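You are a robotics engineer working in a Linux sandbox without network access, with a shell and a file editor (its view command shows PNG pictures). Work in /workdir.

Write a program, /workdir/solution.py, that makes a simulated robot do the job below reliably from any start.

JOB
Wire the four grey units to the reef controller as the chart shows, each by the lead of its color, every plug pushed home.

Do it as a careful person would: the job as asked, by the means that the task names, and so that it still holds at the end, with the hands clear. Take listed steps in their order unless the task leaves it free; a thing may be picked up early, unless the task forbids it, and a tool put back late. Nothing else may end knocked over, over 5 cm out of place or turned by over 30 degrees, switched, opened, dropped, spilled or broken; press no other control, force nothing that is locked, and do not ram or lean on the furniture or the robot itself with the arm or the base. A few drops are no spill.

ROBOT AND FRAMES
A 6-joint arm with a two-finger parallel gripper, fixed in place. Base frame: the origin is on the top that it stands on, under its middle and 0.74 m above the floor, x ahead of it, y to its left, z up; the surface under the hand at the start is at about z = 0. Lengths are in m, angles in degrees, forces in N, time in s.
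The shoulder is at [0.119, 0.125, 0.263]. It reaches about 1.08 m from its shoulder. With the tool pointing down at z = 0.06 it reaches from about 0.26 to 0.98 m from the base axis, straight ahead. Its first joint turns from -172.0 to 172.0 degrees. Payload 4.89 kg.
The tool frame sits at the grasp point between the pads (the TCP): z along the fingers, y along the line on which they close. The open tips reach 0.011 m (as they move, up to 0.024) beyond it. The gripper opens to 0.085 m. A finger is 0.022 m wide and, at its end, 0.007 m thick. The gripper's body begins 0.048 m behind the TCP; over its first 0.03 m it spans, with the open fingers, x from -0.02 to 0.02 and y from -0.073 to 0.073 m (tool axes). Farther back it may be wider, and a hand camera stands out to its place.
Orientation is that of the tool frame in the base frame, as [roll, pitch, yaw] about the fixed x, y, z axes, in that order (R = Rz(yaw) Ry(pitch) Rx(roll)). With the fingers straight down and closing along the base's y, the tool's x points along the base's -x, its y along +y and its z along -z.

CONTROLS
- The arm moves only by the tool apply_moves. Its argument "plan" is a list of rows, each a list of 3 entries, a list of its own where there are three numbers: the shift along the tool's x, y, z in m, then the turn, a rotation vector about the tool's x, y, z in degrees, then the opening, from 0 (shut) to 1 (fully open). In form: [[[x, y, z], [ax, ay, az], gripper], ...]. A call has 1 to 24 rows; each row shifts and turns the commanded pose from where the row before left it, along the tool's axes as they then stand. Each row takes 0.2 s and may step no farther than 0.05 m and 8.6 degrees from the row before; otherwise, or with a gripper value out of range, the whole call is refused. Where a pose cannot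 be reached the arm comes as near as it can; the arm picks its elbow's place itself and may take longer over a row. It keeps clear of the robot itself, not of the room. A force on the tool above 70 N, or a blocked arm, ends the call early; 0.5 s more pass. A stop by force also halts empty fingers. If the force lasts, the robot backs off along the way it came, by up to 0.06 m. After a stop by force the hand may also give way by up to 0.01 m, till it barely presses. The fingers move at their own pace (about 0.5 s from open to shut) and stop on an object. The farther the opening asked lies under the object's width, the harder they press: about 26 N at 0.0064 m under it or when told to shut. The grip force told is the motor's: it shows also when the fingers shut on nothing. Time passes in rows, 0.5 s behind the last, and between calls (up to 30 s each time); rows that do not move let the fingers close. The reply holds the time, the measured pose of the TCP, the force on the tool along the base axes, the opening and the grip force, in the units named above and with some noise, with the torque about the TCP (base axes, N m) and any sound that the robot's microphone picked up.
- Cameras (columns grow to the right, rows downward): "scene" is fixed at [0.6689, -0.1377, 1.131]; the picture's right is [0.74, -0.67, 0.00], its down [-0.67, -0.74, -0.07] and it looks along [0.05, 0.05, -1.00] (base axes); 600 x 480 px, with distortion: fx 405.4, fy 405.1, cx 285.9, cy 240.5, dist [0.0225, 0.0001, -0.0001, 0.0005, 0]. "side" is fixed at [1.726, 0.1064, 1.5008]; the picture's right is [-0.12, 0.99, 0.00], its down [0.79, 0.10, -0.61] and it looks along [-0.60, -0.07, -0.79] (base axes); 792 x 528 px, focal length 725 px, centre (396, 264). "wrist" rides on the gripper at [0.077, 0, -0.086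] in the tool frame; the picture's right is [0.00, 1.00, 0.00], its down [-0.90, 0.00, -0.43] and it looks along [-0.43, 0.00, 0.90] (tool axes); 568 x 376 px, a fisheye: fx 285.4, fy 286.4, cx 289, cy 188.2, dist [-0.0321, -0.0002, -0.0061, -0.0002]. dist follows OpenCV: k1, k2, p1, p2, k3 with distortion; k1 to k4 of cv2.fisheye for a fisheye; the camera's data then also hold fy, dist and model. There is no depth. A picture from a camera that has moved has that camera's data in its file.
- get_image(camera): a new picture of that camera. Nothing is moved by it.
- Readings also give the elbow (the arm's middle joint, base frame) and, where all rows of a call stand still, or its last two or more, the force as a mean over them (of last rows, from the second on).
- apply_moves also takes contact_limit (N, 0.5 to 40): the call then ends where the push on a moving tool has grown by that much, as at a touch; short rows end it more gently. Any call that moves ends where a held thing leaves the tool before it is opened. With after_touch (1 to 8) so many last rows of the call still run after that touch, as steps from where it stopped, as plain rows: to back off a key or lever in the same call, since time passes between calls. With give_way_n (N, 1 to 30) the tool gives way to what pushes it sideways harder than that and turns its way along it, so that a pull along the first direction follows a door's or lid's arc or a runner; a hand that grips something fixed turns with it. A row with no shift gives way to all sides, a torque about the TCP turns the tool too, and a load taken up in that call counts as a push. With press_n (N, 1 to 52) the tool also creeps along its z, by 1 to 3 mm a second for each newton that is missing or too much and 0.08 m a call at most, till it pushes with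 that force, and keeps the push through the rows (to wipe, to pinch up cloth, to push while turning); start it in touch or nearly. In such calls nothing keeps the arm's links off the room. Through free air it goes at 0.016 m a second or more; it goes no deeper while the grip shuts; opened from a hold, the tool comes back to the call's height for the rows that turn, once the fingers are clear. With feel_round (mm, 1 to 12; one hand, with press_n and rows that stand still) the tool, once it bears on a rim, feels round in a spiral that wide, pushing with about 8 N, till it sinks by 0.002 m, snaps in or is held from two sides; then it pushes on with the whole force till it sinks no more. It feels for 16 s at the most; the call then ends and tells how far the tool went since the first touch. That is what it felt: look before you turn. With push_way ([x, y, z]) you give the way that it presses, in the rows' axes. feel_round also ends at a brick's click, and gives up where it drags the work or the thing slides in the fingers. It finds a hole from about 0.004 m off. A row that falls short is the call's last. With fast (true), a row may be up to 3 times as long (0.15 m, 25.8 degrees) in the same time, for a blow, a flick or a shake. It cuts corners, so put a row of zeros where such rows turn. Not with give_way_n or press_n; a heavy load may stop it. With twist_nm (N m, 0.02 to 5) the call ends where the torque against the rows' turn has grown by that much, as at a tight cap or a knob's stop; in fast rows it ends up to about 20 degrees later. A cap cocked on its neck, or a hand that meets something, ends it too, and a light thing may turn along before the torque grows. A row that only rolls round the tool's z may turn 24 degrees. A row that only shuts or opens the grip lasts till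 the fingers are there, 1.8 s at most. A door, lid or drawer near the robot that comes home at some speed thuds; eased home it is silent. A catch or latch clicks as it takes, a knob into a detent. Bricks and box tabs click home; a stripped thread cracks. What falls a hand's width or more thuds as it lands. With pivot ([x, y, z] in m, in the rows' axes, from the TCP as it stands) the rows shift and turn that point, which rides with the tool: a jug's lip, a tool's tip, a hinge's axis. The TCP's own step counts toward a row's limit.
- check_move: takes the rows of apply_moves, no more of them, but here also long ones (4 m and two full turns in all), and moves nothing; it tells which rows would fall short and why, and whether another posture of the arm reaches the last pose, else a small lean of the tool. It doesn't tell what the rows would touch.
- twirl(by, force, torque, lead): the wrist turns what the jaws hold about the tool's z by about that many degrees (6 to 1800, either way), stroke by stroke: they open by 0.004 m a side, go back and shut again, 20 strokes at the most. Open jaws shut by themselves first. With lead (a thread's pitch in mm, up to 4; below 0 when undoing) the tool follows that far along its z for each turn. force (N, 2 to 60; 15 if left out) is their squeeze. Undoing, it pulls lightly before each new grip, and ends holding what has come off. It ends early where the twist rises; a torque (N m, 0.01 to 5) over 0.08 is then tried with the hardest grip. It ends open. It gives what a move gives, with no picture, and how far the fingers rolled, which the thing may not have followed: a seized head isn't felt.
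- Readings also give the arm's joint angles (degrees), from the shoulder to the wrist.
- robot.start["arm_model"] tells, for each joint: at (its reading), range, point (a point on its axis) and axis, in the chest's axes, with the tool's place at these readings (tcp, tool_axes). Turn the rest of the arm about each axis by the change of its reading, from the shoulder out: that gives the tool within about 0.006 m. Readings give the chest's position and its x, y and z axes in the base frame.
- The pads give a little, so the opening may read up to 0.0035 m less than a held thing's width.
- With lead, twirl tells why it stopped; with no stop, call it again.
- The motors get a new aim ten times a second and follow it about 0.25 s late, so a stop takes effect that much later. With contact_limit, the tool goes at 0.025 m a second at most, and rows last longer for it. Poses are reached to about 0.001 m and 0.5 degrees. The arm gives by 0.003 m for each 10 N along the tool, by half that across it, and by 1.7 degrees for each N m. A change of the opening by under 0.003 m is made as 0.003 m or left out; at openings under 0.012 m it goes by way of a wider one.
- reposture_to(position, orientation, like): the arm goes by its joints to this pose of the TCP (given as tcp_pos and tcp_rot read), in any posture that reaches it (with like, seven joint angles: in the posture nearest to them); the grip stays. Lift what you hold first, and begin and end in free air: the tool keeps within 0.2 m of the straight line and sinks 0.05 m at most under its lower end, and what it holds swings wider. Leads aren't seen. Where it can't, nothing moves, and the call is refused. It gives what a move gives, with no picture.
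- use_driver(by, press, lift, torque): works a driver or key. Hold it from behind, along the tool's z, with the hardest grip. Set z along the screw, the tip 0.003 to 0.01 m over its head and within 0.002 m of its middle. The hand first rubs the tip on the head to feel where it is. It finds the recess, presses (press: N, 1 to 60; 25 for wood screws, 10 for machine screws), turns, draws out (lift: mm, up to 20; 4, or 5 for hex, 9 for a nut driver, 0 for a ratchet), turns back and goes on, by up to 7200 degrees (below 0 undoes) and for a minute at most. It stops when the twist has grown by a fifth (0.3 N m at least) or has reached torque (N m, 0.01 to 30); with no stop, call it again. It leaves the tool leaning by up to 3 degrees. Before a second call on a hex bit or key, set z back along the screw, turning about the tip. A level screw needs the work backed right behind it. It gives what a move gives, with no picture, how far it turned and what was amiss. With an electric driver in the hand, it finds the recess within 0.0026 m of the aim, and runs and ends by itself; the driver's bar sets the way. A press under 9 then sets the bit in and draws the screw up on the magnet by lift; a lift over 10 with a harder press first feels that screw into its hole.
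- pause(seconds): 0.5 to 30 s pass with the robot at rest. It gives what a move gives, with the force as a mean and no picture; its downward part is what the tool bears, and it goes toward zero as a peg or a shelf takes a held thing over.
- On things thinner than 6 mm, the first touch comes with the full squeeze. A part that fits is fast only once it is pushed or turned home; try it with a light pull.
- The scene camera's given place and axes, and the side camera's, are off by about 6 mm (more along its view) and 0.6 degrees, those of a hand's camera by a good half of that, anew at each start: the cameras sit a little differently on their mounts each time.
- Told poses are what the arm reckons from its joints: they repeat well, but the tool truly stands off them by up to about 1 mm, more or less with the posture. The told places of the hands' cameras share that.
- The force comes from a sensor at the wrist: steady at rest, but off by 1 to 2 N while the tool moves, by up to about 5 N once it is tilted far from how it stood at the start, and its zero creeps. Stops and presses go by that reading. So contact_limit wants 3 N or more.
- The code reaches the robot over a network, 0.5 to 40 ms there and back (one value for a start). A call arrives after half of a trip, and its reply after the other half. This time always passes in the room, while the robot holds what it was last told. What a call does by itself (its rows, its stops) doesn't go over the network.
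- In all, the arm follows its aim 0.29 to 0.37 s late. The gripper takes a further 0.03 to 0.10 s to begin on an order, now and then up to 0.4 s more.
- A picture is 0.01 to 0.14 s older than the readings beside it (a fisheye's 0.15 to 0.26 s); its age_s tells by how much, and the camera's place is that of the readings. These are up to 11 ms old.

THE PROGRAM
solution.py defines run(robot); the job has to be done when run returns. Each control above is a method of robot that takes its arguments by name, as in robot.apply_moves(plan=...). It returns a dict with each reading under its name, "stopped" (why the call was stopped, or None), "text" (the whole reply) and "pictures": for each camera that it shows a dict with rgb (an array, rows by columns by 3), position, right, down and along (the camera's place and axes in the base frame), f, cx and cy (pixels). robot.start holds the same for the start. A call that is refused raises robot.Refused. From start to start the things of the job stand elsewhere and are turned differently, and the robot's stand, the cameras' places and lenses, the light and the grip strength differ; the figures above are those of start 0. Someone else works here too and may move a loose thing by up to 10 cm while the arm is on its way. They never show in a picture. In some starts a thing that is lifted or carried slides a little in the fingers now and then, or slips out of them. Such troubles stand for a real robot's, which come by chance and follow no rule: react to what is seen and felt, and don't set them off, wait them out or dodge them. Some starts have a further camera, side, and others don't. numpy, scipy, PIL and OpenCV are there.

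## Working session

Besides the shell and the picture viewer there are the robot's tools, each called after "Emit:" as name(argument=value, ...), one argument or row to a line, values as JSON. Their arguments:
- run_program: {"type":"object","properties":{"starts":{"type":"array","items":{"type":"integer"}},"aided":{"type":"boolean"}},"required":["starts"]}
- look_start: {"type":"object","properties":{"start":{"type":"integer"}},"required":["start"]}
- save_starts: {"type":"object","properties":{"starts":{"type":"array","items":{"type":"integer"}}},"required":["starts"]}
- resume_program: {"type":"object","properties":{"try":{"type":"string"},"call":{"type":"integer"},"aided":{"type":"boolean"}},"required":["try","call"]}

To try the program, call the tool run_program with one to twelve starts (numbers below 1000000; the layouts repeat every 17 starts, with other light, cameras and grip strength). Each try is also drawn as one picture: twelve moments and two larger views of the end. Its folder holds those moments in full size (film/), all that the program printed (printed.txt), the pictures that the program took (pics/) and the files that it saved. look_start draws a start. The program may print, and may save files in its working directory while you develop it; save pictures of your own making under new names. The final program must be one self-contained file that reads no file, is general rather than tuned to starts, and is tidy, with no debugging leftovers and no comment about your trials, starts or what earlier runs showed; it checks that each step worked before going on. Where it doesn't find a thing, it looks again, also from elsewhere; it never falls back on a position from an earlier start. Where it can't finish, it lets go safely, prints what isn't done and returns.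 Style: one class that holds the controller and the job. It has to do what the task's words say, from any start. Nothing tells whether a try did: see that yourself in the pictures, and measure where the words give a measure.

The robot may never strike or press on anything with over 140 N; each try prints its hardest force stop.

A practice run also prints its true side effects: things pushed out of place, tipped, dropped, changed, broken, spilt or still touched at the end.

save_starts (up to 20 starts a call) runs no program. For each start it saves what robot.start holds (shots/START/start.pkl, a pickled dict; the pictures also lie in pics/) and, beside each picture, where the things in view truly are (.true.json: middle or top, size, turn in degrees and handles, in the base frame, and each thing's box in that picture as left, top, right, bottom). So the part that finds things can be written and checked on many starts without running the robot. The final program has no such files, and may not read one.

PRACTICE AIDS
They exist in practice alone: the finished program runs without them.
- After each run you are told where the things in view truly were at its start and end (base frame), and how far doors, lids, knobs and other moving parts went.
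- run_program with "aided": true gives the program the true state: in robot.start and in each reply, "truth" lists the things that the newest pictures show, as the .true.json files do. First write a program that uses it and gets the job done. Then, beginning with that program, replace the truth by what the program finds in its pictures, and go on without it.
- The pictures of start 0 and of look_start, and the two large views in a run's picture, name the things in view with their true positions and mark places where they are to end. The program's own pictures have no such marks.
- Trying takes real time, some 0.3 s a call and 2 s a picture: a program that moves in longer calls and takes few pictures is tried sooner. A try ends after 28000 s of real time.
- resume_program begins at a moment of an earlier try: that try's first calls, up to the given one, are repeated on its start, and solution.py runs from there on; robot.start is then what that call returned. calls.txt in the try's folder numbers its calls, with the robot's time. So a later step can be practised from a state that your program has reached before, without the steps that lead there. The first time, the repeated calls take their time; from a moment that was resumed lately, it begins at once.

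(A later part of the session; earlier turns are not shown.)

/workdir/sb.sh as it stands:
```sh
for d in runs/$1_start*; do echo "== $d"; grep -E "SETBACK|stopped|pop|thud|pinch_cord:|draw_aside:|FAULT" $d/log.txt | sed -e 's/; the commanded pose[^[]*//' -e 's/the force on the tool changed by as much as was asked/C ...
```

Emit:
run_program(
  starts=[695679,286295,828124,401143,887629,770934,939233,826015,728139,592226,34013,937945],
)

```text
start 695679: the program ran to its end; ended at 581 s after 344 calls; force stops 0; side effects: none; picture: runs/027_start695679/film.png
truly, at the start (base frame, m): red control lead middle [0.423, -0.249, 0.003]; red plug middle [0.278, -0.254, 0.007], turned 63.0 degrees; red plug middle [0.342, -0.129, 0.007], turned 63.0 degrees; blue control lead middle [0.836, 0.348, 0.003]; blue plug middle [0.722, 0.347, 0.007], turned 77.0 degrees; blue plug middle [0.735, 0.4, 0.007], turned 77.0 degrees; green control lead middle [0.316, -0.116, 0.003]; green plug middle [0.268, -0.066, 0.007], turned 75.0 degrees; green plug middle [0.282, -0.014, 0.007], turned 75.0 degrees; yellow control lead middle [0.93, 0.269, 0.003]; yellow plug middle [0.789, 0.29, 0.007], turned 52.0 degrees; yellow plug middle [0.875, 0.401, 0.007], turned 52.0 degrees; wiring chart middle [0.375, 0.256, 0.133], turned 40.0 degrees
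truly, at the end (base frame, m): red control lead middle [0.655, -0.169, 0.017]; red plug middle [0.498, -0.156, 0.042], turned 45.0 degrees; red plug middle [0.638, -0.017, 0.042], turned 45.0 degrees; blue control lead middle [0.694, -0.094, 0.018]; blue plug middle [0.555, -0.099, 0.042], turned 45.0 degrees; blue plug middle [0.697, 0.043, 0.042], turned 45.0 degrees; green control lead middle [0.732, -0.05, 0.026]; green plug middle [0.61, -0.048, 0.041], turned 46.0 degrees; green plug middle [0.752, 0.094, 0.043], turned 45.0 degrees; yellow control lead middle [0.816, -0.007, 0.017]; yellow plug middle [0.669, 0.012, 0.042], turned 45.0 degrees; yellow plug middle [0.808, 0.15, 0.042], turned 45.0 degrees

start 286295: the program ran to its end; ended at 509 s after 314 calls; force stops 0; side effects: none; picture: runs/027_start286295/film.png
truly, at the start (base frame, m): red control lead middle [0.402, -0.287, 0.003]; red plug middle [0.269, -0.229, 0.007], turned 38.0 degrees; red plug middle [0.38, -0.144, 0.007], turned 38.0 degrees; blue control lead middle [0.864, 0.408, 0.005]; blue plug middle [0.76, 0.403, 0.007], turned 75.0 degrees; blue plug middle [0.751, 0.432, 0.007], turned 89.0 degrees; green control lead middle [0.256, -0.142, 0.003]; green plug middle [0.177, -0.064, 0.007], turned 31.0 degrees; green plug middle [0.223, -0.036, 0.007], turned 31.0 degrees; yellow control lead middle [0.798, 0.382, 0.003]; yellow plug middle [0.667, 0.441, 0.007], turned 35.0 degrees; yellow plug middle [0.781, 0.523, 0.007], turned 40.0 degrees
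truly, at the end (base frame, m): red control lead middle [0.585, -0.098, 0.017]; red plug middle [0.427, -0.085, 0.042], turned 45.0 degrees; red plug middle [0.567, 0.054, 0.042], turned 45.0 degrees; blue control lead middle [0.622, -0.025, 0.02]; blue plug middle [0.484, -0.029, 0.042], turned 45.0 degrees; blue plug middle [0.626, 0.114, 0.042], turned 45.0 degrees; green control lead middle [0.675, 0.034, 0.027]; green plug middle [0.681, 0.165, 0.042], turned 96.0 degrees; green plug middle [0.539, 0.023, 0.042], turned 46.0 degrees; yellow control lead middle [0.747, 0.065, 0.017]; yellow plug middle [0.598, 0.083, 0.042], turned 45.0 degrees; yellow plug middle [0.737, 0.222, 0.042], turned 45.0 degrees

start 828124: the program ran to its end; ended at 575 s after 342 calls; force stops 0; side effects: none; picture: runs/027_start828124/film.png
truly, at the start (base frame, m): red control lead middle [0.328, -0.302, 0.003]; red plug middle [0.183, -0.281, 0.007], turned 52.0 degrees; red plug middle [0.27, -0.171, 0.007], turned 53.0 degrees; blue control lead middle [0.883, 0.214, 0.005]; blue plug middle [0.764, 0.225, 0.007], turned 76.0 degrees; blue plug middle [0.792, 0.268, 0.007], turned 80.0 degrees; green control lead middle [0.287, -0.199, 0.004]; green plug middle [0.191, -0.148, 0.007], turned 49.0 degrees; green plug middle [0.222, -0.109, 0.007], turned 47.0 degrees; yellow control lead middle [0.804, 0.247, 0.003]; yellow plug middle [0.662, 0.261, 0.007], turned 55.0 degrees; yellow plug middle [0.742, 0.375, 0.007], turned 55.0 degrees; wiring chart middle [0.338, 0.28, 0.133], turned 62.0 degrees
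truly, at the end (base frame, m): red control lead middle [0.541, -0.213, 0.023]; red plug middle [0.532, -0.052, 0.042], turned 45.0 degrees; red plug middle [0.393, -0.192, 0.042], turned -135.0 degrees; blue control lead middle [0.587, -0.131, 0.02]; blue plug middle [0.449, -0.135, 0.042], turned 45.0 degrees; blue plug middle [0.591, 0.007, 0.042], turned 45.0 degrees; green control lead middle [0.641, -0.079, 0.022]; green plug middle [0.503, -0.083, 0.042], turned 45.0 degrees; green plug middle [0.646, 0.058, 0.042], turned 45.0 degrees; yellow control lead middle [0.713, -0.041, 0.016]; yellow plug middle [0.563, -0.024, 0.042], turned 45.0 degrees; yellow plug middle [0.702, 0.115, 0.041], turned 45.0 degrees

start 401143: the program ran to its end; ended at 597 s after 359 calls; force stops 0; side effects: none; picture: runs/027_start401143/film.png
truly, at the start (base frame, m): red control lead middle [0.296, -0.32, 0.004]; red plug middle [0.153, -0.273, 0.007], turned 44.0 degrees; red plug middle [0.262, -0.187, 0.007], turned 48.0 degrees; blue control lead middle [0.736, 0.233, 0.005]; blue plug middle [0.646, 0.309, 0.007], turned 20.0 degrees; blue plug middle [0.697, 0.327, 0.007], turned 20.0 degrees; green control lead middle [0.31, -0.316, 0.004]; green plug middle [0.211, -0.271, 0.007], turned 52.0 degrees; green plug middle [0.242, -0.226, 0.007], turned 47.0 degrees; yellow control lead middle [0.839, 0.224, 0.003]; yellow plug middle [0.697, 0.243, 0.007], turned 53.0 degrees; yellow plug middle [0.781, 0.355, 0.007], turned 53.0 degrees; wiring chart middle [0.394, 0.19, 0.133], turned 58.0 degrees
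truly, at the end (base frame, m): red control lead middle [0.585, -0.239, 0.017]; red plug middle [0.427, -0.226, 0.042], turned 45.0 degrees; red plug middle [0.567, -0.088, 0.042], turned 45.0 degrees; blue control lead middle [0.628, -0.156, 0.021]; blue plug middle [0.484, -0.17, 0.042], turned 45.0 degrees; blue plug middle [0.626, -0.028, 0.042], turned 44.0 degrees; green control lead middle [0.644, -0.046, 0.041]; green plug middle [0.538, -0.118, 0.042], turned -31.0 degrees; green plug middle [0.681, 0.024, 0.042], turned -135.0 degrees; yellow control lead middle [0.748, -0.076, 0.017]; yellow plug middle [0.598, -0.059, 0.042], turned 45.0 degrees; yellow plug middle [0.738, 0.079, 0.042], turned 45.0 degrees

start 887629: the program ran to its end; ended at 558 s after 335 calls; force stops 0; side effects: none; picture: runs/027_start887629/film.png
truly, at the start (base frame, m): red control lead middle [0.89, 0.508, 0.003]; red plug middle [0.967, 0.386, 0.007], turned -176.0 degrees; red plug middle [0.828, 0.377, 0.007], turned -176.0 degrees; blue control lead middle [0.131, 0.278, 0.003]; blue plug middle [0.218, 0.206, 0.007], turned -143.0 degrees; blue plug middle [0.175, 0.174, 0.007], turned -143.0 degrees; green control lead middle [0.844, 0.267, 0.003]; green plug middle [0.924, 0.191, 0.007], turned -148.0 degrees; green plug middle [0.879, 0.162, 0.007], turned -148.0 degrees; yellow control lead middle [0.146, 0.541, 0.003]; yellow plug middle [0.225, 0.421, 0.007], turned -176.0 degrees; yellow plug middle [0.085, 0.412, 0.007], turned -176.0 degrees
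truly, at the end (base frame, m): red control lead middle [0.649, 0.581, 0.018]; red plug middle [0.758, 0.462, 0.042], turned -180.0 degrees; red plug middle [0.561, 0.462, 0.042], turned -180.0 degrees; blue control lead middle [0.577, 0.541, 0.022]; blue plug middle [0.478, 0.463, 0.042], turned 179.0 degrees; blue plug middle [0.678, 0.462, 0.042], turned -179.0 degrees; green control lead middle [0.502, 0.558, 0.021]; green plug middle [0.603, 0.464, 0.042], turned -179.0 degrees; green plug middle [0.402, 0.464, 0.042], turned 180.0 degrees; yellow control lead middle [0.418, 0.583, 0.015]; yellow plug middle [0.519, 0.465, 0.041], turned -180.0 degrees; yellow plug middle [0.322, 0.466, 0.042], turned -180.0 degrees
Trying again: the fingers lean toward the housing, so the plug needs a new grip

start 770934: the program ran to its end; ended at 593 s after 350 calls; force stops 0; side effects: none; picture: runs/027_start770934/film.png
truly, at the start (base frame, m): red control lead middle [0.261, -0.325, 0.004]; red plug middle [0.134, -0.256, 0.007], turned 31.0 degrees; red plug middle [0.253, -0.183, 0.007], turned 31.0 degrees; blue control lead middle [0.739, 0.281, 0.003]; blue plug middle [0.648, 0.349, 0.007], turned 39.0 degrees; blue plug middle [0.69, 0.384, 0.007], turned 39.0 degrees; green control lead middle [0.363, -0.341, 0.003]; green plug middle [0.26, -0.301, 0.007], turned 55.0 degrees; green plug middle [0.291, -0.257, 0.007], turned 55.0 degrees; yellow control lead middle [0.827, 0.168, 0.003]; yellow plug middle [0.706, 0.244, 0.007], turned 28.0 degrees; yellow plug middle [0.829, 0.311, 0.007], turned 28.0 degrees; wiring chart middle [0.346, 0.081, 0.133], turned 42.0 degrees
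truly, at the end (base frame, m): red control lead middle [0.584, -0.237, 0.017]; red plug middle [0.427, -0.227, 0.042], turned 45.0 degrees; red plug middle [0.566, -0.087, 0.042], turned 45.0 degrees; blue control lead middle [0.622, -0.167, 0.02]; blue plug middle [0.484, -0.17, 0.042], turned 45.0 degrees; blue plug middle [0.626, -0.028, 0.042], turned 45.0 degrees; green control lead middle [0.677, -0.115, 0.026]; green plug middle [0.539, -0.119, 0.042], turned 45.0 degrees; green plug middle [0.681, 0.023, 0.043], turned 45.0 degrees; yellow control lead middle [0.756, -0.067, 0.018]; yellow plug middle [0.738, 0.08, 0.042], turned -135.0 degrees; yellow plug middle [0.598, -0.059, 0.042], turned 45.0 degrees; wiring chart middle [0.353, 0.086, 0.133], turned 43.0 degrees

start 939233: the program ran to its end; ended at 588 s after 351 calls; force stops 0; side effects: none; picture: runs/027_start939233/film.png
truly, at the start (base frame, m): red control lead middle [0.419, -0.316, 0.003]; red plug middle [0.283, -0.267, 0.007], turned 41.0 degrees; red plug middle [0.388, -0.174, 0.007], turned 41.0 degrees; blue control lead middle [0.875, 0.282, 0.003]; blue plug middle [0.783, 0.347, 0.007], turned 41.0 degrees; blue plug middle [0.823, 0.383, 0.007], turned 41.0 degrees; green control lead middle [0.348, -0.186, 0.003]; green plug middle [0.28, -0.098, 0.007], turned 24.0 degrees; green plug middle [0.33, -0.076, 0.007], turned 24.0 degrees; yellow control lead middle [0.984, 0.238, 0.003]; yellow plug middle [0.842, 0.247, 0.007], turned 57.0 degrees; yellow plug middle [0.918, 0.365, 0.007], turned 57.0 degrees; wiring chart middle [0.407, 0.236, 0.133], turned 38.0 degrees
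truly, at the end (base frame, m): red control lead middle [0.647, -0.177, 0.022]; red plug middle [0.637, -0.016, 0.042], turned 45.0 degrees; red plug middle [0.498, -0.156, 0.042], turned -135.0 degrees; blue control lead middle [0.693, -0.096, 0.019]; blue plug middle [0.555, -0.1, 0.042], turned 45.0 degrees; blue plug middle [0.697, 0.042, 0.042], turned 45.0 degrees; green control lead middle [0.746, -0.037, 0.028]; green plug middle [0.752, 0.094, 0.042], turned 26.0 degrees; green plug middle [0.61, -0.049, 0.041], turned 45.0 degrees; yellow control lead middle [0.812, -0.009, 0.016]; yellow plug middle [0.669, 0.012, 0.042], turned 45.0 degrees; yellow plug middle [0.808, 0.151, 0.041], turned 45.0 degrees

start 826015: the program ran to its end; ended at 607 s after 354 calls; force stops 0; side effects: none; picture: runs/027_start826015/film.png
truly, at the start (base frame, m): red control lead middle [0.29, -0.246, 0.005]; red plug middle [0.185, -0.134, 0.007], turned 8.0 degrees; red plug middle [0.324, -0.115, 0.007], turned 8.0 degrees; blue control lead middle [0.802, 0.252, 0.003]; blue plug middle [0.702, 0.306, 0.007], turned 48.0 degrees; blue plug middle [0.738, 0.346, 0.007], turned 48.0 degrees; green control lead middle [0.3, -0.278, 0.003]; green plug middle [0.202, -0.227, 0.007], turned 48.0 degrees; green plug middle [0.238, -0.186, 0.007], turned 48.0 degrees; yellow control lead middle [0.839, 0.208, 0.003]; yellow plug middle [0.699, 0.237, 0.007], turned 49.0 degrees; yellow plug middle [0.791, 0.343, 0.007], turned 49.0 degrees; wiring chart middle [0.39, 0.209, 0.133], turned 28.0 degrees
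truly, at the end (base frame, m): red control lead middle [0.593, -0.229, 0.018]; red plug middle [0.427, -0.226, 0.042], turned 45.0 degrees; red plug middle [0.566, -0.087, 0.042], turned 45.0 degrees; blue control lead middle [0.623, -0.167, 0.021]; blue plug middle [0.485, -0.171, 0.042], turned 45.0 degrees; blue plug middle [0.626, -0.028, 0.042], turned 45.0 degrees; green control lead middle [0.677, -0.115, 0.022]; green plug middle [0.539, -0.119, 0.042], turned 45.0 degrees; green plug middle [0.682, 0.023, 0.042], turned 45.0 degrees; yellow control lead middle [0.748, -0.076, 0.016]; yellow plug middle [0.598, -0.059, 0.041], turned 45.0 degrees; yellow plug middle [0.737, 0.08, 0.042], turned 45.0 degrees; wiring chart middle [0.392, 0.215, 0.133], turned 28.0 degrees

start 728139: the program ran to its end; ended at 593 s after 348 calls; force stops 0; side effects: none; picture: runs/027_start728139/film.png
truly, at the start (base frame, m): red control lead middle [0.385, -0.149, 0.052]; red plug middle [0.269, -0.197, 0.007], turned 75.0 degrees; red plug middle [0.306, -0.062, 0.007], turned 75.0 degrees; blue control lead middle [0.93, 0.195, 0.003]; blue plug middle [0.817, 0.196, 0.007], turned 76.0 degrees; blue plug middle [0.83, 0.248, 0.007], turned 75.0 degrees; green control lead middle [0.346, -0.376, 0.003]; green plug middle [0.268, -0.298, 0.007], turned 31.0 degrees; green plug middle [0.314, -0.27, 0.007], turned 31.0 degrees; yellow control lead middle [0.852, 0.205, 0.004]; yellow plug middle [0.711, 0.231, 0.007], turned 50.0 degrees; yellow plug middle [0.801, 0.338, 0.007], turned 50.0 degrees; wiring chart middle [0.419, 0.22, 0.133], turned 49.0 degrees
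truly, at the end (base frame, m): red control lead middle [0.575, -0.245, 0.024]; red plug middle [0.566, -0.087, 0.042], turned 45.0 degrees; red plug middle [0.427, -0.226, 0.042], turned -135.0 degrees; blue control lead middle [0.623, -0.167, 0.02]; blue plug middle [0.485, -0.171, 0.042], turned 45.0 degrees; blue plug middle [0.626, -0.028, 0.042], turned 45.0 degrees; green control lead middle [0.676, -0.114, 0.022]; green plug middle [0.539, -0.119, 0.042], turned 45.0 degrees; green plug middle [0.68, 0.024, 0.042], turned 45.0 degrees; yellow control lead middle [0.748, -0.076, 0.015]; yellow plug middle [0.599, -0.06, 0.041], turned 45.0 degrees; yellow plug middle [0.737, 0.08, 0.042], turned 45.0 degrees

start 592226: the program ran to its end; ended at 581 s after 342 calls; force stops 0; side effects: none; picture: runs/027_start592226/film.png
truly, at the start (base frame, m): red control lead middle [0.287, -0.303, 0.003]; red plug middle [0.145, -0.273, 0.007], turned 49.0 degrees; red plug middle [0.236, -0.167, 0.007], turned 49.0 degrees; blue control lead middle [0.782, 0.17, 0.005]; blue plug middle [0.741, 0.275, 0.007], turned 9.0 degrees; blue plug middle [0.791, 0.282, 0.007], turned 10.0 degrees; green control lead middle [0.309, -0.107, 0.003]; green plug middle [0.2, -0.102, 0.007], turned 73.0 degrees; green plug middle [0.215, -0.051, 0.007], turned 73.0 degrees; yellow control lead middle [0.831, 0.239, 0.002]; yellow plug middle [0.688, 0.244, 0.007], turned 57.0 degrees; yellow plug middle [0.762, 0.364, 0.007], turned 58.0 degrees; wiring chart middle [0.345, 0.229, 0.133], turned 56.0 degrees
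truly, at the end (base frame, m): red control lead middle [0.574, -0.248, 0.02]; red plug middle [0.567, -0.087, 0.042], turned 45.0 degrees; red plug middle [0.427, -0.226, 0.042], turned -135.0 degrees; blue control lead middle [0.622, -0.167, 0.02]; blue plug middle [0.484, -0.17, 0.042], turned 45.0 degrees; blue plug middle [0.626, -0.028, 0.042], turned 45.0 degrees; green control lead middle [0.677, -0.115, 0.023]; green plug middle [0.539, -0.119, 0.042], turned 45.0 degrees; green plug middle [0.681, 0.023, 0.042], turned 45.0 degrees; yellow control lead middle [0.748, -0.076, 0.017]; yellow plug middle [0.598, -0.06, 0.042], turned 45.0 degrees; yellow plug middle [0.737, 0.08, 0.042], turned 45.0 degrees

start 34013: the program ran to its end; ended at 587 s after 349 calls; force stops 0; side effects: none; picture: runs/027_start34013/film.png
truly, at the start (base frame, m): red control lead middle [0.28, -0.245, 0.003]; red plug middle [0.181, -0.139, 0.007], turned 15.0 degrees; red plug middle [0.316, -0.104, 0.007], turned 12.0 degrees; blue control lead middle [0.771, 0.223, 0.003]; blue plug middle [0.7, 0.311, 0.007], turned 25.0 degrees; blue plug middle [0.748, 0.334, 0.007], turned 25.0 degrees; green control lead middle [0.349, -0.292, 0.004]; green plug middle [0.261, -0.226, 0.007], turned 38.0 degrees; green plug middle [0.301, -0.192, 0.007], turned 38.0 degrees; yellow control lead middle [0.806, 0.137, 0.003]; yellow plug middle [0.665, 0.207, 0.007], turned 21.0 degrees; yellow plug middle [0.796, 0.257, 0.007], turned 21.0 degrees; wiring chart middle [0.372, 0.206, 0.133], turned 48.0 degrees
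truly, at the end (base frame, m): red control lead middle [0.585, -0.239, 0.017]; red plug middle [0.427, -0.226, 0.042], turned 45.0 degrees; red plug middle [0.566, -0.087, 0.042], turned 45.0 degrees; blue control lead middle [0.622, -0.167, 0.019]; blue plug middle [0.484, -0.17, 0.042], turned 45.0 degrees; blue plug middle [0.626, -0.028, 0.042], turned 45.0 degrees; green control lead middle [0.676, -0.114, 0.025]; green plug middle [0.681, 0.023, 0.042], turned -135.0 degrees; green plug middle [0.539, -0.119, 0.042], turned -135.0 degrees; yellow control lead middle [0.765, -0.052, 0.018]; yellow plug middle [0.598, -0.059, 0.042], turned 45.0 degrees; yellow plug middle [0.737, 0.08, 0.042], turned 45.0 degrees

start 937945: the program ran to its end; ended at 655 s after 389 calls; force stops 0; side effects: none; picture: runs/027_start937945/film.png
truly, at the start (base frame, m): red control lead middle [0.424, -0.738, 0.003]; red plug middle [0.286, -0.783, 0.007], turned 79.0 degrees; red plug middle [0.312, -0.645, 0.007], turned 79.0 degrees; blue control lead middle [0.327, 0.018, 0.003]; blue plug middle [0.241, -0.056, 0.007], turned 117.0 degrees; blue plug middle [0.217, -0.008, 0.007], turned 117.0 degrees; green control lead middle [0.299, -0.663, 0.003]; green plug middle [0.211, -0.646, 0.007], turned 92.0 degrees; green plug middle [0.21, -0.592, 0.007], turned 92.0 degrees; yellow control lead middle [0.558, 0.091, 0.003]; yellow plug middle [0.472, -0.023, 0.007], turned 114.0 degrees; yellow plug middle [0.416, 0.105, 0.007], turned 114.0 degrees; wiring chart middle [0.206, -0.334, 0.133], turned 78.0 degrees
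truly, at the end (base frame, m): red control lead middle [0.583, -0.456, 0.016]; red plug middle [0.463, -0.558, 0.042], turned 90.0 degrees; red plug middle [0.463, -0.361, 0.042], turned 90.0 degrees; blue control lead middle [0.559, -0.376, 0.022]; blue plug middle [0.463, -0.478, 0.042], turned 90.0 degrees; blue plug middle [0.462, -0.277, 0.042], turned 90.0 degrees; green control lead middle [0.554, -0.316, 0.023]; green plug middle [0.466, -0.403, 0.041], turned 91.0 degrees; green plug middle [0.464, -0.202, 0.042], turned 90.0 degrees; yellow control lead middle [0.583, -0.223, 0.016]; yellow plug middle [0.466, -0.319, 0.042], turned 90.0 degrees; yellow plug middle [0.464, -0.122, 0.042], turned 90.0 degrees; wiring chart middle [0.206, -0.334, 0.133], turned 78.0 degrees
Trying again: the plug didn't go home
```

```bash
cd /workdir && bash sb.sh 027; grep -h "inspect:" runs/027_*/log.txt | awk '{print $5}' | sort -n | sed -n '1p;$p'
```

```text
== runs/027_start286295
 82.3 apply: stopped in row 12: CONTACT[] [ 0.7593 0.4345 0.0315 179.3139 8. 0.099 ] [0.1, -0.1, 0.8]
== runs/027_start34013
== runs/027_start401143
== runs/027_start592226
== runs/027_start695679
== runs/027_start728139
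== runs/027_start770934
== runs/027_start826015
== runs/027_start828124
== runs/027_start887629
 432.3 wire_all: SETBACK the fingers lean toward the housing, so the plug needs a new grip
 438.4 apply: stopped in row 4: CONTACT[] [ 0.5609 0.5308 0.033 -89.9863 -7.9 -0.0991] [-1.0, -1.7, 3.1]
== runs/027_start937945
 418.0 wire_all: SETBACK the plug didn't go home
 425.4 apply: stopped in row 2: CONTACT[] [ 0.5475 -0.2777 0.0493 179.7563 25.9 -0.09 ] [0.2, 0.3, 0.9]
== runs/027_start939233
-0.4119
2.4513
```

```bash
cd /workdir && awk '$1>355 && $1<490' runs/027_start937945/log.txt | cut -c1-200; grep "inspect:" runs/027_start937945/log.txt runs/027_start887629/log.txt; cat show.py
```

```text
 355.5 push_home: -6.3 [-1.  -7.6  2.9]
 356.8 push_home: -6.4 [ -0.3 -14.2  -0.3]
 359.5 push_home: -6.6 [ -1.8 -19.6  -0.7]
 362.2 push_home: -6.6 [ -0.3 -24.4  -2.7]
 364.9 push_home: -6.7 [  0.2 -28.8  -1.6]
 367.6 push_home: -6.9 [  1.6 -37.6  -2.8]
 370.2 push_home: -6.9 [  1.4 -40.4  -2. ]
 373.0 push_home: -7.0 [  0.1 -45.3  -2.9]
 375.6 push_home: -7.2 [  3.3 -52.8  -3. ]
 381.6 push_home: 13.3 [-0.9 -0.8 -0.7]
 382.9 push_home: 11.4 [-0.5 -0.4 -0.5]
 384.2 push_home: 9.0 [ 0.  -0.7 -0.2]
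 385.5 push_home: 7.1 [-0.4 -0.6 -0.2]
 386.8 push_home: 5.0 [-0.3 -1.3 -0.3]
 388.1 push_home: 3.0 [-0.3 -0.1  0. ]
 389.4 push_home: 0.9 [ 0.  -0.7 -0.3]
 390.7 push_home: -1.1 [ 0.2 -0.3  0.6]
 392.0 push_home: -3.0 [-1.  -1.  -0.3]
 393.3 push_home: -5.0 [-0.6 -0.4 -0.3]
 394.6 push_home: -6.1 [-0.7 -3.  -1.1]
 395.9 push_home: -6.2 [ 1.7 -7.  -1.5]
 398.6 push_home: -6.4 [ -3.6 -15.3  -3. ]
 401.3 push_home: -6.6 [ -0.9 -20.7  -0.9]
 404.0 push_home: -6.8 [  1.  -27.   -2.5]
 406.7 push_home: -6.7 [  0.6 -30.9  -2.7]
 409.4 push_home: -6.8 [  2.3 -35.3  -2.6]
 412.1 push_home: -6.9 [  2.7 -40.4  -3. ]
 414.8 push_home: -7.0 [  0.8 -47.1  -3.9]
 418.0 wire_all: SETBACK the plug didn't go home
 425.4 apply: stopped in row 2: the force on the tool changed by as much as was asked; the commanded pose now lies on the row's line, as far along as the tool got [] [  0.5475  -0.2777   0.0493 179.75
 430.7 picture: pic 29 wire_one_plug/choose_plug
 430.7 sightings: blue [ 0.0624 -0.0854  0.007 ] -13 0.1 0.2858
 430.7 sightings: blue [-0.1208 -0.0999  0.0068] 46 0.1 0.7188
 433.6 picture: pic 30 wire_one_plug/measure_plug
 436.1 picture: pic 31 wire_one_plug/measure_plug
 436.1 measure_plug: blue [ 0.0627 -0.0857  0.0109] [167.8227 -11.6088   0.    ] 0.9492 0.0
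 444.4 pick: blue [0. 8. 0.] [-0.7904 -0.1643 -0.1661] [-0.169   0.     17.7327] 0.0127 [-1.4  0.2  0.6]
 444.4 wire_one_plug: landing -0.138 -1.0
 466.8 picture: pic 32 wire_one_plug/plug_in/in_hand
 466.8 plug_in: inhand None
 469.6 push_home: 13.8 [ 0.2 -0.9  0.9]
 470.9 push_home: 11.7 [-0.2 -2.4  1.1]
 472.2 push_home: 9.8 [-0.6 -3.1  2.3]
 473.5 push_home: 8.4 [-1.2 -5.2  2.3]
 474.8 push_home: 6.0 [-0.5 -3.6  3.3]
 476.1 push_home: 5.7 [ -0.8 -10.5   0. ]
 478.8 push_home: 3.7 [ 0.2 -8.9 -0.1]
 480.1 push_home: 3.6 [ -0.5 -14.1  -1.1]
 482.8 apply: None ['heard: snap'] [   0.4669   -0.2768    0.0596 -179.8407    7.8001   -0.2972] [7.2, 0.8, -1.4]
 482.8 push_home: -0.5 [ 0.9 -8.  -1.3]
runs/027_start937945/log.txt: 646.3 inspect: 0 red 0.3946 0.9453
runs/027_start937945/log.txt: 646.3 inspect: 1 blue 0.7238 0.9382
runs/027_start937945/log.txt: 649.2 inspect: 4 yellow 1.1455 0.9374
runs/027_start937945/log.txt: 649.2 inspect: 3 red 0.7041 0.9525
runs/027_start937945/log.txt: 649.2 inspect: 5 blue -0.1462 0.9484
runs/027_start937945/log.txt: 649.2 inspect: 2 green 0.9294 0.895
runs/027_start937945/log.txt: 652.1 inspect: 7 yellow 0.7169 0.9346
runs/027_start937945/log.txt: 652.1 inspect: 6 green 0.4695 0.9171
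runs/027_start887629/log.txt: 549.0 inspect: 1 blue 1.0566 0.9357
runs/027_start887629/log.txt: 549.0 inspect: 0 red 0.5003 0.9393
runs/027_start887629/log.txt: 551.9 inspect: 4 yellow 1.1531 0.9268
runs/027_start887629/log.txt: 551.9 inspect: 5 blue 1.5442 0.9408
runs/027_start887629/log.txt: 551.9 inspect: 2 green 0.596 0.9374
runs/027_start887629/log.txt: 551.9 inspect: 3 red 0.7295 0.9428
runs/027_start887629/log.txt: 554.9 inspect: 7 yellow 2.4513 0.9292
runs/027_start887629/log.txt: 554.9 inspect: 6 green 0.9572 0.9445
import sys
from solution import *
import lib
D=lib.dev(sys.argv[1]); ims=[]
for a in sys.argv[2:]:
    t=a.endswith('t'); k=min(range(len(D['pics'])),key=lambda i:abs(D['pics'][i]['clock']-float(a.rstrip('t')))); p=D['pics'][k]
    im=lib.tint_im(lib.view_of(p)) if t else p['p']['rgb'].copy()
    cv2.putText(im,f"{k} {p['clock']:.0f}",(5,20),0,0.6,(255,255,255),2); ims.append(im)
lib.sheet(ims,2 if len(ims)<5 else 3,scale=1 if len(ims)<5 else 0.85)
```

```bash
cd /workdir && awk '$1>255 && $1<356' runs/027_start937945/log.txt | cut -c1-200; python show.py 027_start937945 270 275 300 430 2>&1 | tail -3; grep -n "def sheet" -A12 lib.py
```

```text
 255.4 push_home: 11.4 [ 0.8 -1.8  1.4]
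 256.7 push_home: 10.2 [-0.7 -3.9  0.2]
 258.0 push_home: 8.1 [-1.5 -4.8  1.1]
 259.3 push_home: 6.6 [ 0.1 -6.6 -0.4]
 260.6 push_home: 6.0 [ 0.8 -9.1  1.9]
 263.3 push_home: 4.2 [  0.8 -10.   -0.1]
 264.6 push_home: 4.0 [ -0.6 -15.3  -1.3]
 267.3 apply: None ['heard: snap'] [  0.4703  -0.5577   0.0622 180.       7.7     -0.    ] [12.2, -1.6, -0.5]
 267.3 push_home: 0.4 [ -1.2 -12.5  -0.4]
 276.0 picture: pic 25 wire_one_plug/choose_plug
 276.0 sightings: blue [0.2852 0.207  0.0065] 27 0.0 4.5619
 276.0 sightings: blue [0.3336 0.2313 0.0066] 27 0.0 2.7083
 280.2 picture: pic 26 wire_one_plug/measure_plug
 283.1 picture: pic 27 wire_one_plug/measure_plug
 283.1 measure_plug: blue [0.334  0.231  0.0096] [206.4273   5.4973   0.    ] 0.9392 0.0
 291.6 pick: blue [ 6. 26.  0.] [ 0.1435 -0.0769  0.3185] [ 1.1127  0.     24.3374] 0.0133 [1.5 0.9 0.8]
 291.6 wire_one_plug: landing -0.138 -1.0
 318.7 picture: pic 28 wire_one_plug/plug_in/in_hand
 318.7 plug_in: inhand None
 321.5 push_home: 13.8 [-0.4 -2.4 -1.2]
 322.8 push_home: 13.8 [ 1.2 -7.7 -2.2]
 325.5 push_home: 13.4 [ -1.9 -13.3  -1.7]
 328.2 push_home: 12.9 [ -2.4 -17.5  -0.8]
 334.2 push_home: 13.1 [-1.3 -2.6  0.6]
 335.5 push_home: 12.9 [ 1.  -5.9  0. ]
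 338.2 push_home: 12.9 [ -2.8 -10.6  -0.2]
 340.9 push_home: 12.4 [ -0.7 -15.1   0.6]
 343.6 push_home: 11.2 [ -3.6 -16.1   1.3]
 346.3 push_home: 9.3 [ -3.6 -18.5   2. ]
 347.6 push_home: 8.3 [ -1.6 -19.9   4.3]
 350.3 push_home: 4.4 [ -2.9 -14.7   3.6]
 351.6 push_home: 2.1 [ -1.6 -13.3   4.9]
 352.9 push_home: 0.2 [ -0.3 -11.7   4.5]
 354.2 push_home: -2.6 [ 0.  -9.7  4.1]
 355.5 push_home: -6.3 [-1.  -7.6  2.9]
48:def sheet(ims,w,path='/workdir/v/a.png',scale=1):
49-    ims=list(ims); H=max(i.shape[0] for i in ims); W=max(i.shape[1] for i in ims)
50-    ims=[np.pad(i if i.ndim==3 else np.dstack([i]*3),((0,H-i.shape[0]),(0,W-i.shape[1]),(0,0))) for i in ims]
51-    while len(ims)%w: ims.append(ims[0]*0)
52-    im=np.vstack([np.hstack(ims[j:j+w]) for j in range(0,len(ims),w)])
53-    if scale!=1: im=cv2.resize(im,None,fx=scale,fy=scale,interpolation=cv2.INTER_CUBIC if scale>1 else cv2.INTER_AREA)
54-    cv2.imwrite(path,im[:,:,::-1])
55-import copy
56-from scipy.optimize import least_squares
57-np.set_printoptions(precision=4,suppress=True,linewidth=200)
58-Z=np.array([0,0,1.])
59-def cc(c,cal):
60-    d=copy.copy(c); d.pos=c.pos+c.R@cal[:3]; d.R=c.R@Rot.from_rotvec(cal[3:6]).as_matrix(); return d
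```

```bash
cd /workdir && python show.py 027_start937945 280 283 318.7 466.8 2>&1 | tail -3
```

```text
(no output)
```

View /workdir/v/a.png

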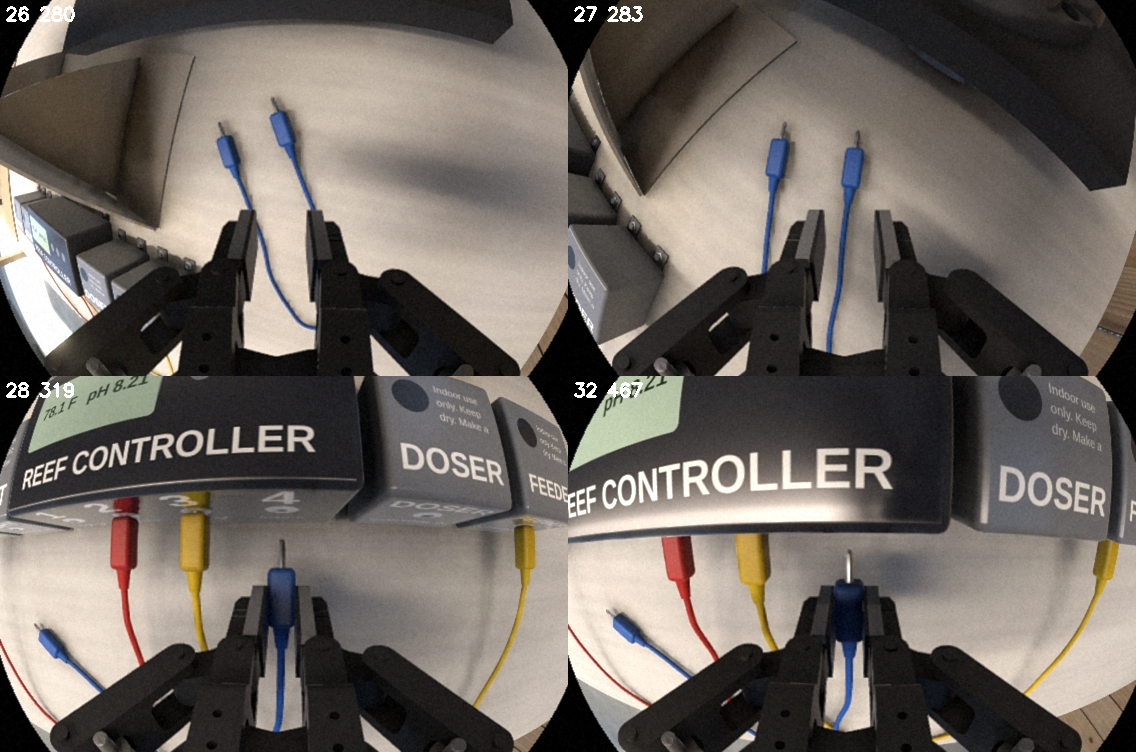

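```bash
cd /workdir && cat > t29.py <<'E'
import glob,re,numpy as np
rows=[]
for d in sorted(glob.glob('runs/02[17]_*')+glob.glob('runs/014_*')):
    L=open(d+'/log.txt').read().splitlines(); cur=None
    for i,l in enumerate(L):
        nums=[float(x) for x in re.findall(r'-?\d+\.?\d*(?:e-?\d+)?',l)]
        if 'measure_plug:' in l: cur=dict(run=d[5:],t=nums[0],col=l.split()[2],pos=nums[1:4],pitch=nums[5],push=[])
        elif ' pick:' in l and cur: cur.update(style=nums[1:4],mid=nums[7:10])
        elif 'push_home:' in l and cur:
            cur['push'].append(nums[1:5])
            if 'snap' in L[i-1]: cur['snap']=nums[1]; rows.append(cur); cur=None
        elif 'SETBACK' in l and cur: cur['snap']=None; rows.append(cur); cur=None
print(len(rows))
s=np.array([r['snap'] for r in rows if r['snap'] is not None]); print('snap short',np.percentile(s,[0,1,5,50,95,100]))
pre=np.array([r['push'][-2][0] for r in rows if r['snap'] is not None]); print('before snap',np.percentile(pre,[0,1,5,50,95,100]))
f=np.array([max(-p[2] for p in r['push']) for r in rows if r['snap'] is not None]); print('force',np.percentile(f,[0,5,50,95,99,100]))
first=[r for r in rows if abs(r['pos'][0])>0.25 or r['pos'][1]>0]
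print(np.histogram([r['pitch'] for r in first],np.arange(-16,17,2)))
print(np.histogram([r['pitch'] for r in rows if r not in first],np.arange(-16,17,2)))
for r in rows:
    n=sum(1 for a,b in zip(r['push'],r['push'][1:]) if b[0]>a[0]+0.15 and b[2]>a[2]+6)
    if r['pitch']>4.5 or n or r['snap'] is None or r.get('mid',[0,0,0])[2]>23: print(r['run'],r['t'],r['col'],r['pos'],r['pitch'],r.get('style'),r.get('mid'),'retries',n,r['snap'],len(r['push']))
E
python t29.py; grep -n "def grip_poses" -B22 -A22 src/c_plugs.py
```

```text
287
snap short [-1.9   -1.166 -0.7    0.4    1.6    2.   ]
before snap [0.4   0.678 1.29  3.3   4.6   5.3  ]
force [ 7.7      8.3     13.9     22.13374 32.42095 35.5668 ]
(array([  0,   0,   0,   2,   2,   1,   2,  19, 101,   8,   6,   0,   0,
         0,   0,   0]), array([-16, -14, -12, -10,  -8,  -6,  -4,  -2,   0,   2,   4,   6,   8,
        10,  12,  14,  16]))
(array([ 1,  2,  1,  0,  2,  3,  5, 62, 67,  1,  0,  1,  0,  1,  0,  0]), array([-16, -14, -12, -10,  -8,  -6,  -4,  -2,   0,   2,   4,   6,   8,
        10,  12,  14,  16]))
014_start14 126.9 blue [0.3974, 0.0874, 0.0077] 0.0799 [0.0, 8.0, 0.0] [1.4725, -0.0, 19.9914] retries 1 0.4 15
014_start14 448.8 green [-0.291, 0.2368, 0.0065] 2.2059 [-12.0, 26.0, 0.0] [1.1749, 0.0, 23.7801] retries 0 0.7 7
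014_start15 77.7 blue [0.3786, 0.1228, 0.0086] -0.8481 [0.0, 8.0, 0.0] [1.3954, -0.0, 24.9609] retries 0 1.5 7
014_start15 280.0 red [-0.2934, -0.0236, 0.0066] 0.5505 [0.0, 8.0, 0.0] [1.8495, 0.0, 20.5329] retries 1 -0.2 16
014_start15 398.0 green [-0.3278, 0.1673, 0.0052] 4.3348 [0.0, 32.0, 0.0] [-0.8611, 0.0, 27.3082] retries 0 1.3 5
014_start16 441.2 green [-0.3919, 0.1075, 0.0066] 0.4086 [0.0, 8.0, 0.0] [1.2865, -0.0, 19.7791] retries 2 -0.9 16
014_start3 121.2 blue [0.3908, 0.0275, 0.0069] -1.3264 [0.0, 8.0, 0.0] [1.7506, 0.0, 21.4617] retries 4 None 82
014_start3 603.0 green [-0.3288, 0.1432, 0.0091] -9.4644 [0.0, 26.0, 0.0] [2.8894, 0.0, 25.4169] retries 0 1.2 6
014_start4 174.8 red [-0.3057, 0.1358, 0.0067] 0.5787 [0.0, 8.0, 0.0] [1.8082, 0.0, 23.9749] retries 0 -0.7 9
014_start4 277.3 blue [0.3333, 0.2308, 0.0077] 4.3585 [0.0, 26.0, 0.0] [1.4862, 0.0, 24.2653] retries 3 None 68
014_start4 551.2 green [-0.3058, 0.2387, 0.0068] -0.1865 [-6.0, 14.0, -6.0] [1.5364, -0.0, 23.7111] retries 0 -0.3 6
014_start5 319.6 red [-0.3091, 0.1142, 0.0075] 0.8915 [0.0, 8.0, 0.0] [1.9818, 0.0, 24.6064] retries 0 0.9 7
014_start8 373.0 red [-0.2873, 0.0709, 0.0084] -6.1521 [0.0, 3.0, -12.0] [1.1024, 0.0, 25.367] retries 0 None 0
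014_start8 397.9 red [-0.4271, 0.0617, 0.0064] -0.5514 [-6.0, -18.0, 12.0] [1.6392, 0.0, 26.2098] retries 0 None 0
014_start8 441.8 red [-0.0217, -0.0813, 0.0241] 6.8323 [0.0, 8.0, 0.0] [2.6452, 0.0, 17.6272] retries 0 None 0
014_start8 463.4 red [-0.1741, -0.0797, 0.0074] -0.9333 [0.0, 8.0, 0.0] [1.6395, -0.0, 21.3186] retries 1 -1.8 15
014_start9 340.7 green [0.1234, -0.1032, 0.0115] 10.8839 [0.0, 8.0, 0.0] [3.8455, 0.0, 18.2867] retries 0 0.8 6
021_start102345 349.0 red [-0.3085, 0.1147, 0.0066] 1.7039 [0.0, 8.0, 0.0] [1.7348, -0.0, 23.3777] retries 0 -0.7 11
021_start102345 458.6 green [-0.317, 0.2135, 0.0068] 1.7105 [0.0, 20.0, 0.0] [1.4594, 0.0, 23.1963] retries 0 0.9 7
021_start102345 518.5 green [0.0652, -0.09, 0.0084] -2.4158 [0.0, 8.0, 0.0] [1.0504, 0.0, 24.0808] retries 0 1.4 6
021_start45019 449.7 green [-0.3246, 0.1358, 0.0098] -9.1967 [0.0, 26.0, 0.0] [1.8665, 0.0, 25.9364] retries 0 -0.9 9
021_start56784 179.1 red [-0.3059, 0.1359, 0.0073] 1.6168 [0.0, 8.0, 0.0] [1.5888, -0.0, 24.1225] retries 0 0.8 9
021_start56784 284.5 blue [0.3338, 0.2303, 0.0079] 5.0944 [0.0, 26.0, 0.0] [1.0487, 0.0, 24.3299] retries 2 -0.3 17
021_start56784 424.3 green [-0.3057, 0.2389, 0.0076] 0.8403 [-6.0, 14.0, -6.0] [0.932, -0.0, 23.1411] retries 0 1.6 6
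021_start6128 404.6 red [-0.287, 0.0698, 0.0079] -5.4192 [12.0, -8.0, 0.0] [0.0787, 0.0, 19.4188] retries 0 None 0
021_start70021 76.3 blue [0.3781, 0.1224, 0.0076] -0.9092 [0.0, 8.0, 0.0] [1.5777, -0.0, 26.1844] retries 0 0.5 9
021_start70021 399.8 green [-0.328, 0.1668, 0.0082] 4.1487 [0.0, 32.0, 0.0] [0.9397, 0.0, 24.468] retries 0 0.7 7
021_start810 459.1 green [-0.4096, 0.1139, 0.0072] 0.9007 [0.0, 8.0, 0.0] [1.3238, -0.0, 26.6255] retries 0 1.2 6
021_start91236 447.6 green [-0.291, 0.2364, 0.0068] 1.4802 [-12.0, 26.0, 0.0] [1.6997, -0.0, 23.5255] retries 0 -1.4 9
027_start286295 75.9 blue [0.3786, 0.1227, 0.0076] -0.7466 [0.0, 8.0, 0.0] [1.0028, -0.0, 26.2975] retries 0 0.3 9
027_start286295 398.4 green [-0.3283, 0.167, 0.0055] 4.578 [0.0, 32.0, 0.0] [0.8032, 0.0, 24.3207] retries 0 0.1 7
027_start592226 443.0 green [-0.291, 0.2364, 0.0061] 0.9686 [-12.0, 26.0, 0.0] [2.0086, -0.0, 23.9866] retries 0 1.7 5
027_start695679 503.4 green [0.065, -0.0866, 0.0089] -2.8752 [0.0, 8.0, 0.0] [0.8492, -0.0, 24.2562] retries 0 0.3 6
027_start828124 328.1 green [-0.3296, 0.1609, 0.0076] 2.1102 [0.0, 20.0, 0.0] [1.4455, 0.0, 23.5127] retries 0 0.1 7
027_start887629 404.1 red [-0.2873, 0.0692, 0.0076] -7.5267 [6.0, -8.0, -6.0] [0.4904, 0.0, 22.1343] retries 0 None 0
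027_start937945 178.2 red [-0.3061, 0.1358, 0.007] 1.23 [0.0, 8.0, 0.0] [1.0642, -0.0, 24.3704] retries 0 0.5 8
027_start937945 283.1 blue [0.334, 0.231, 0.0096] 5.4973 [6.0, 26.0, 0.0] [1.1127, 0.0, 24.3374] retries 2 None 43
027_start937945 549.0 green [-0.3063, 0.2385, 0.0076] -1.346 [0.0, 3.0, -12.0] [1.4817, 0.0, 24.115] retries 0 1.2 6
```

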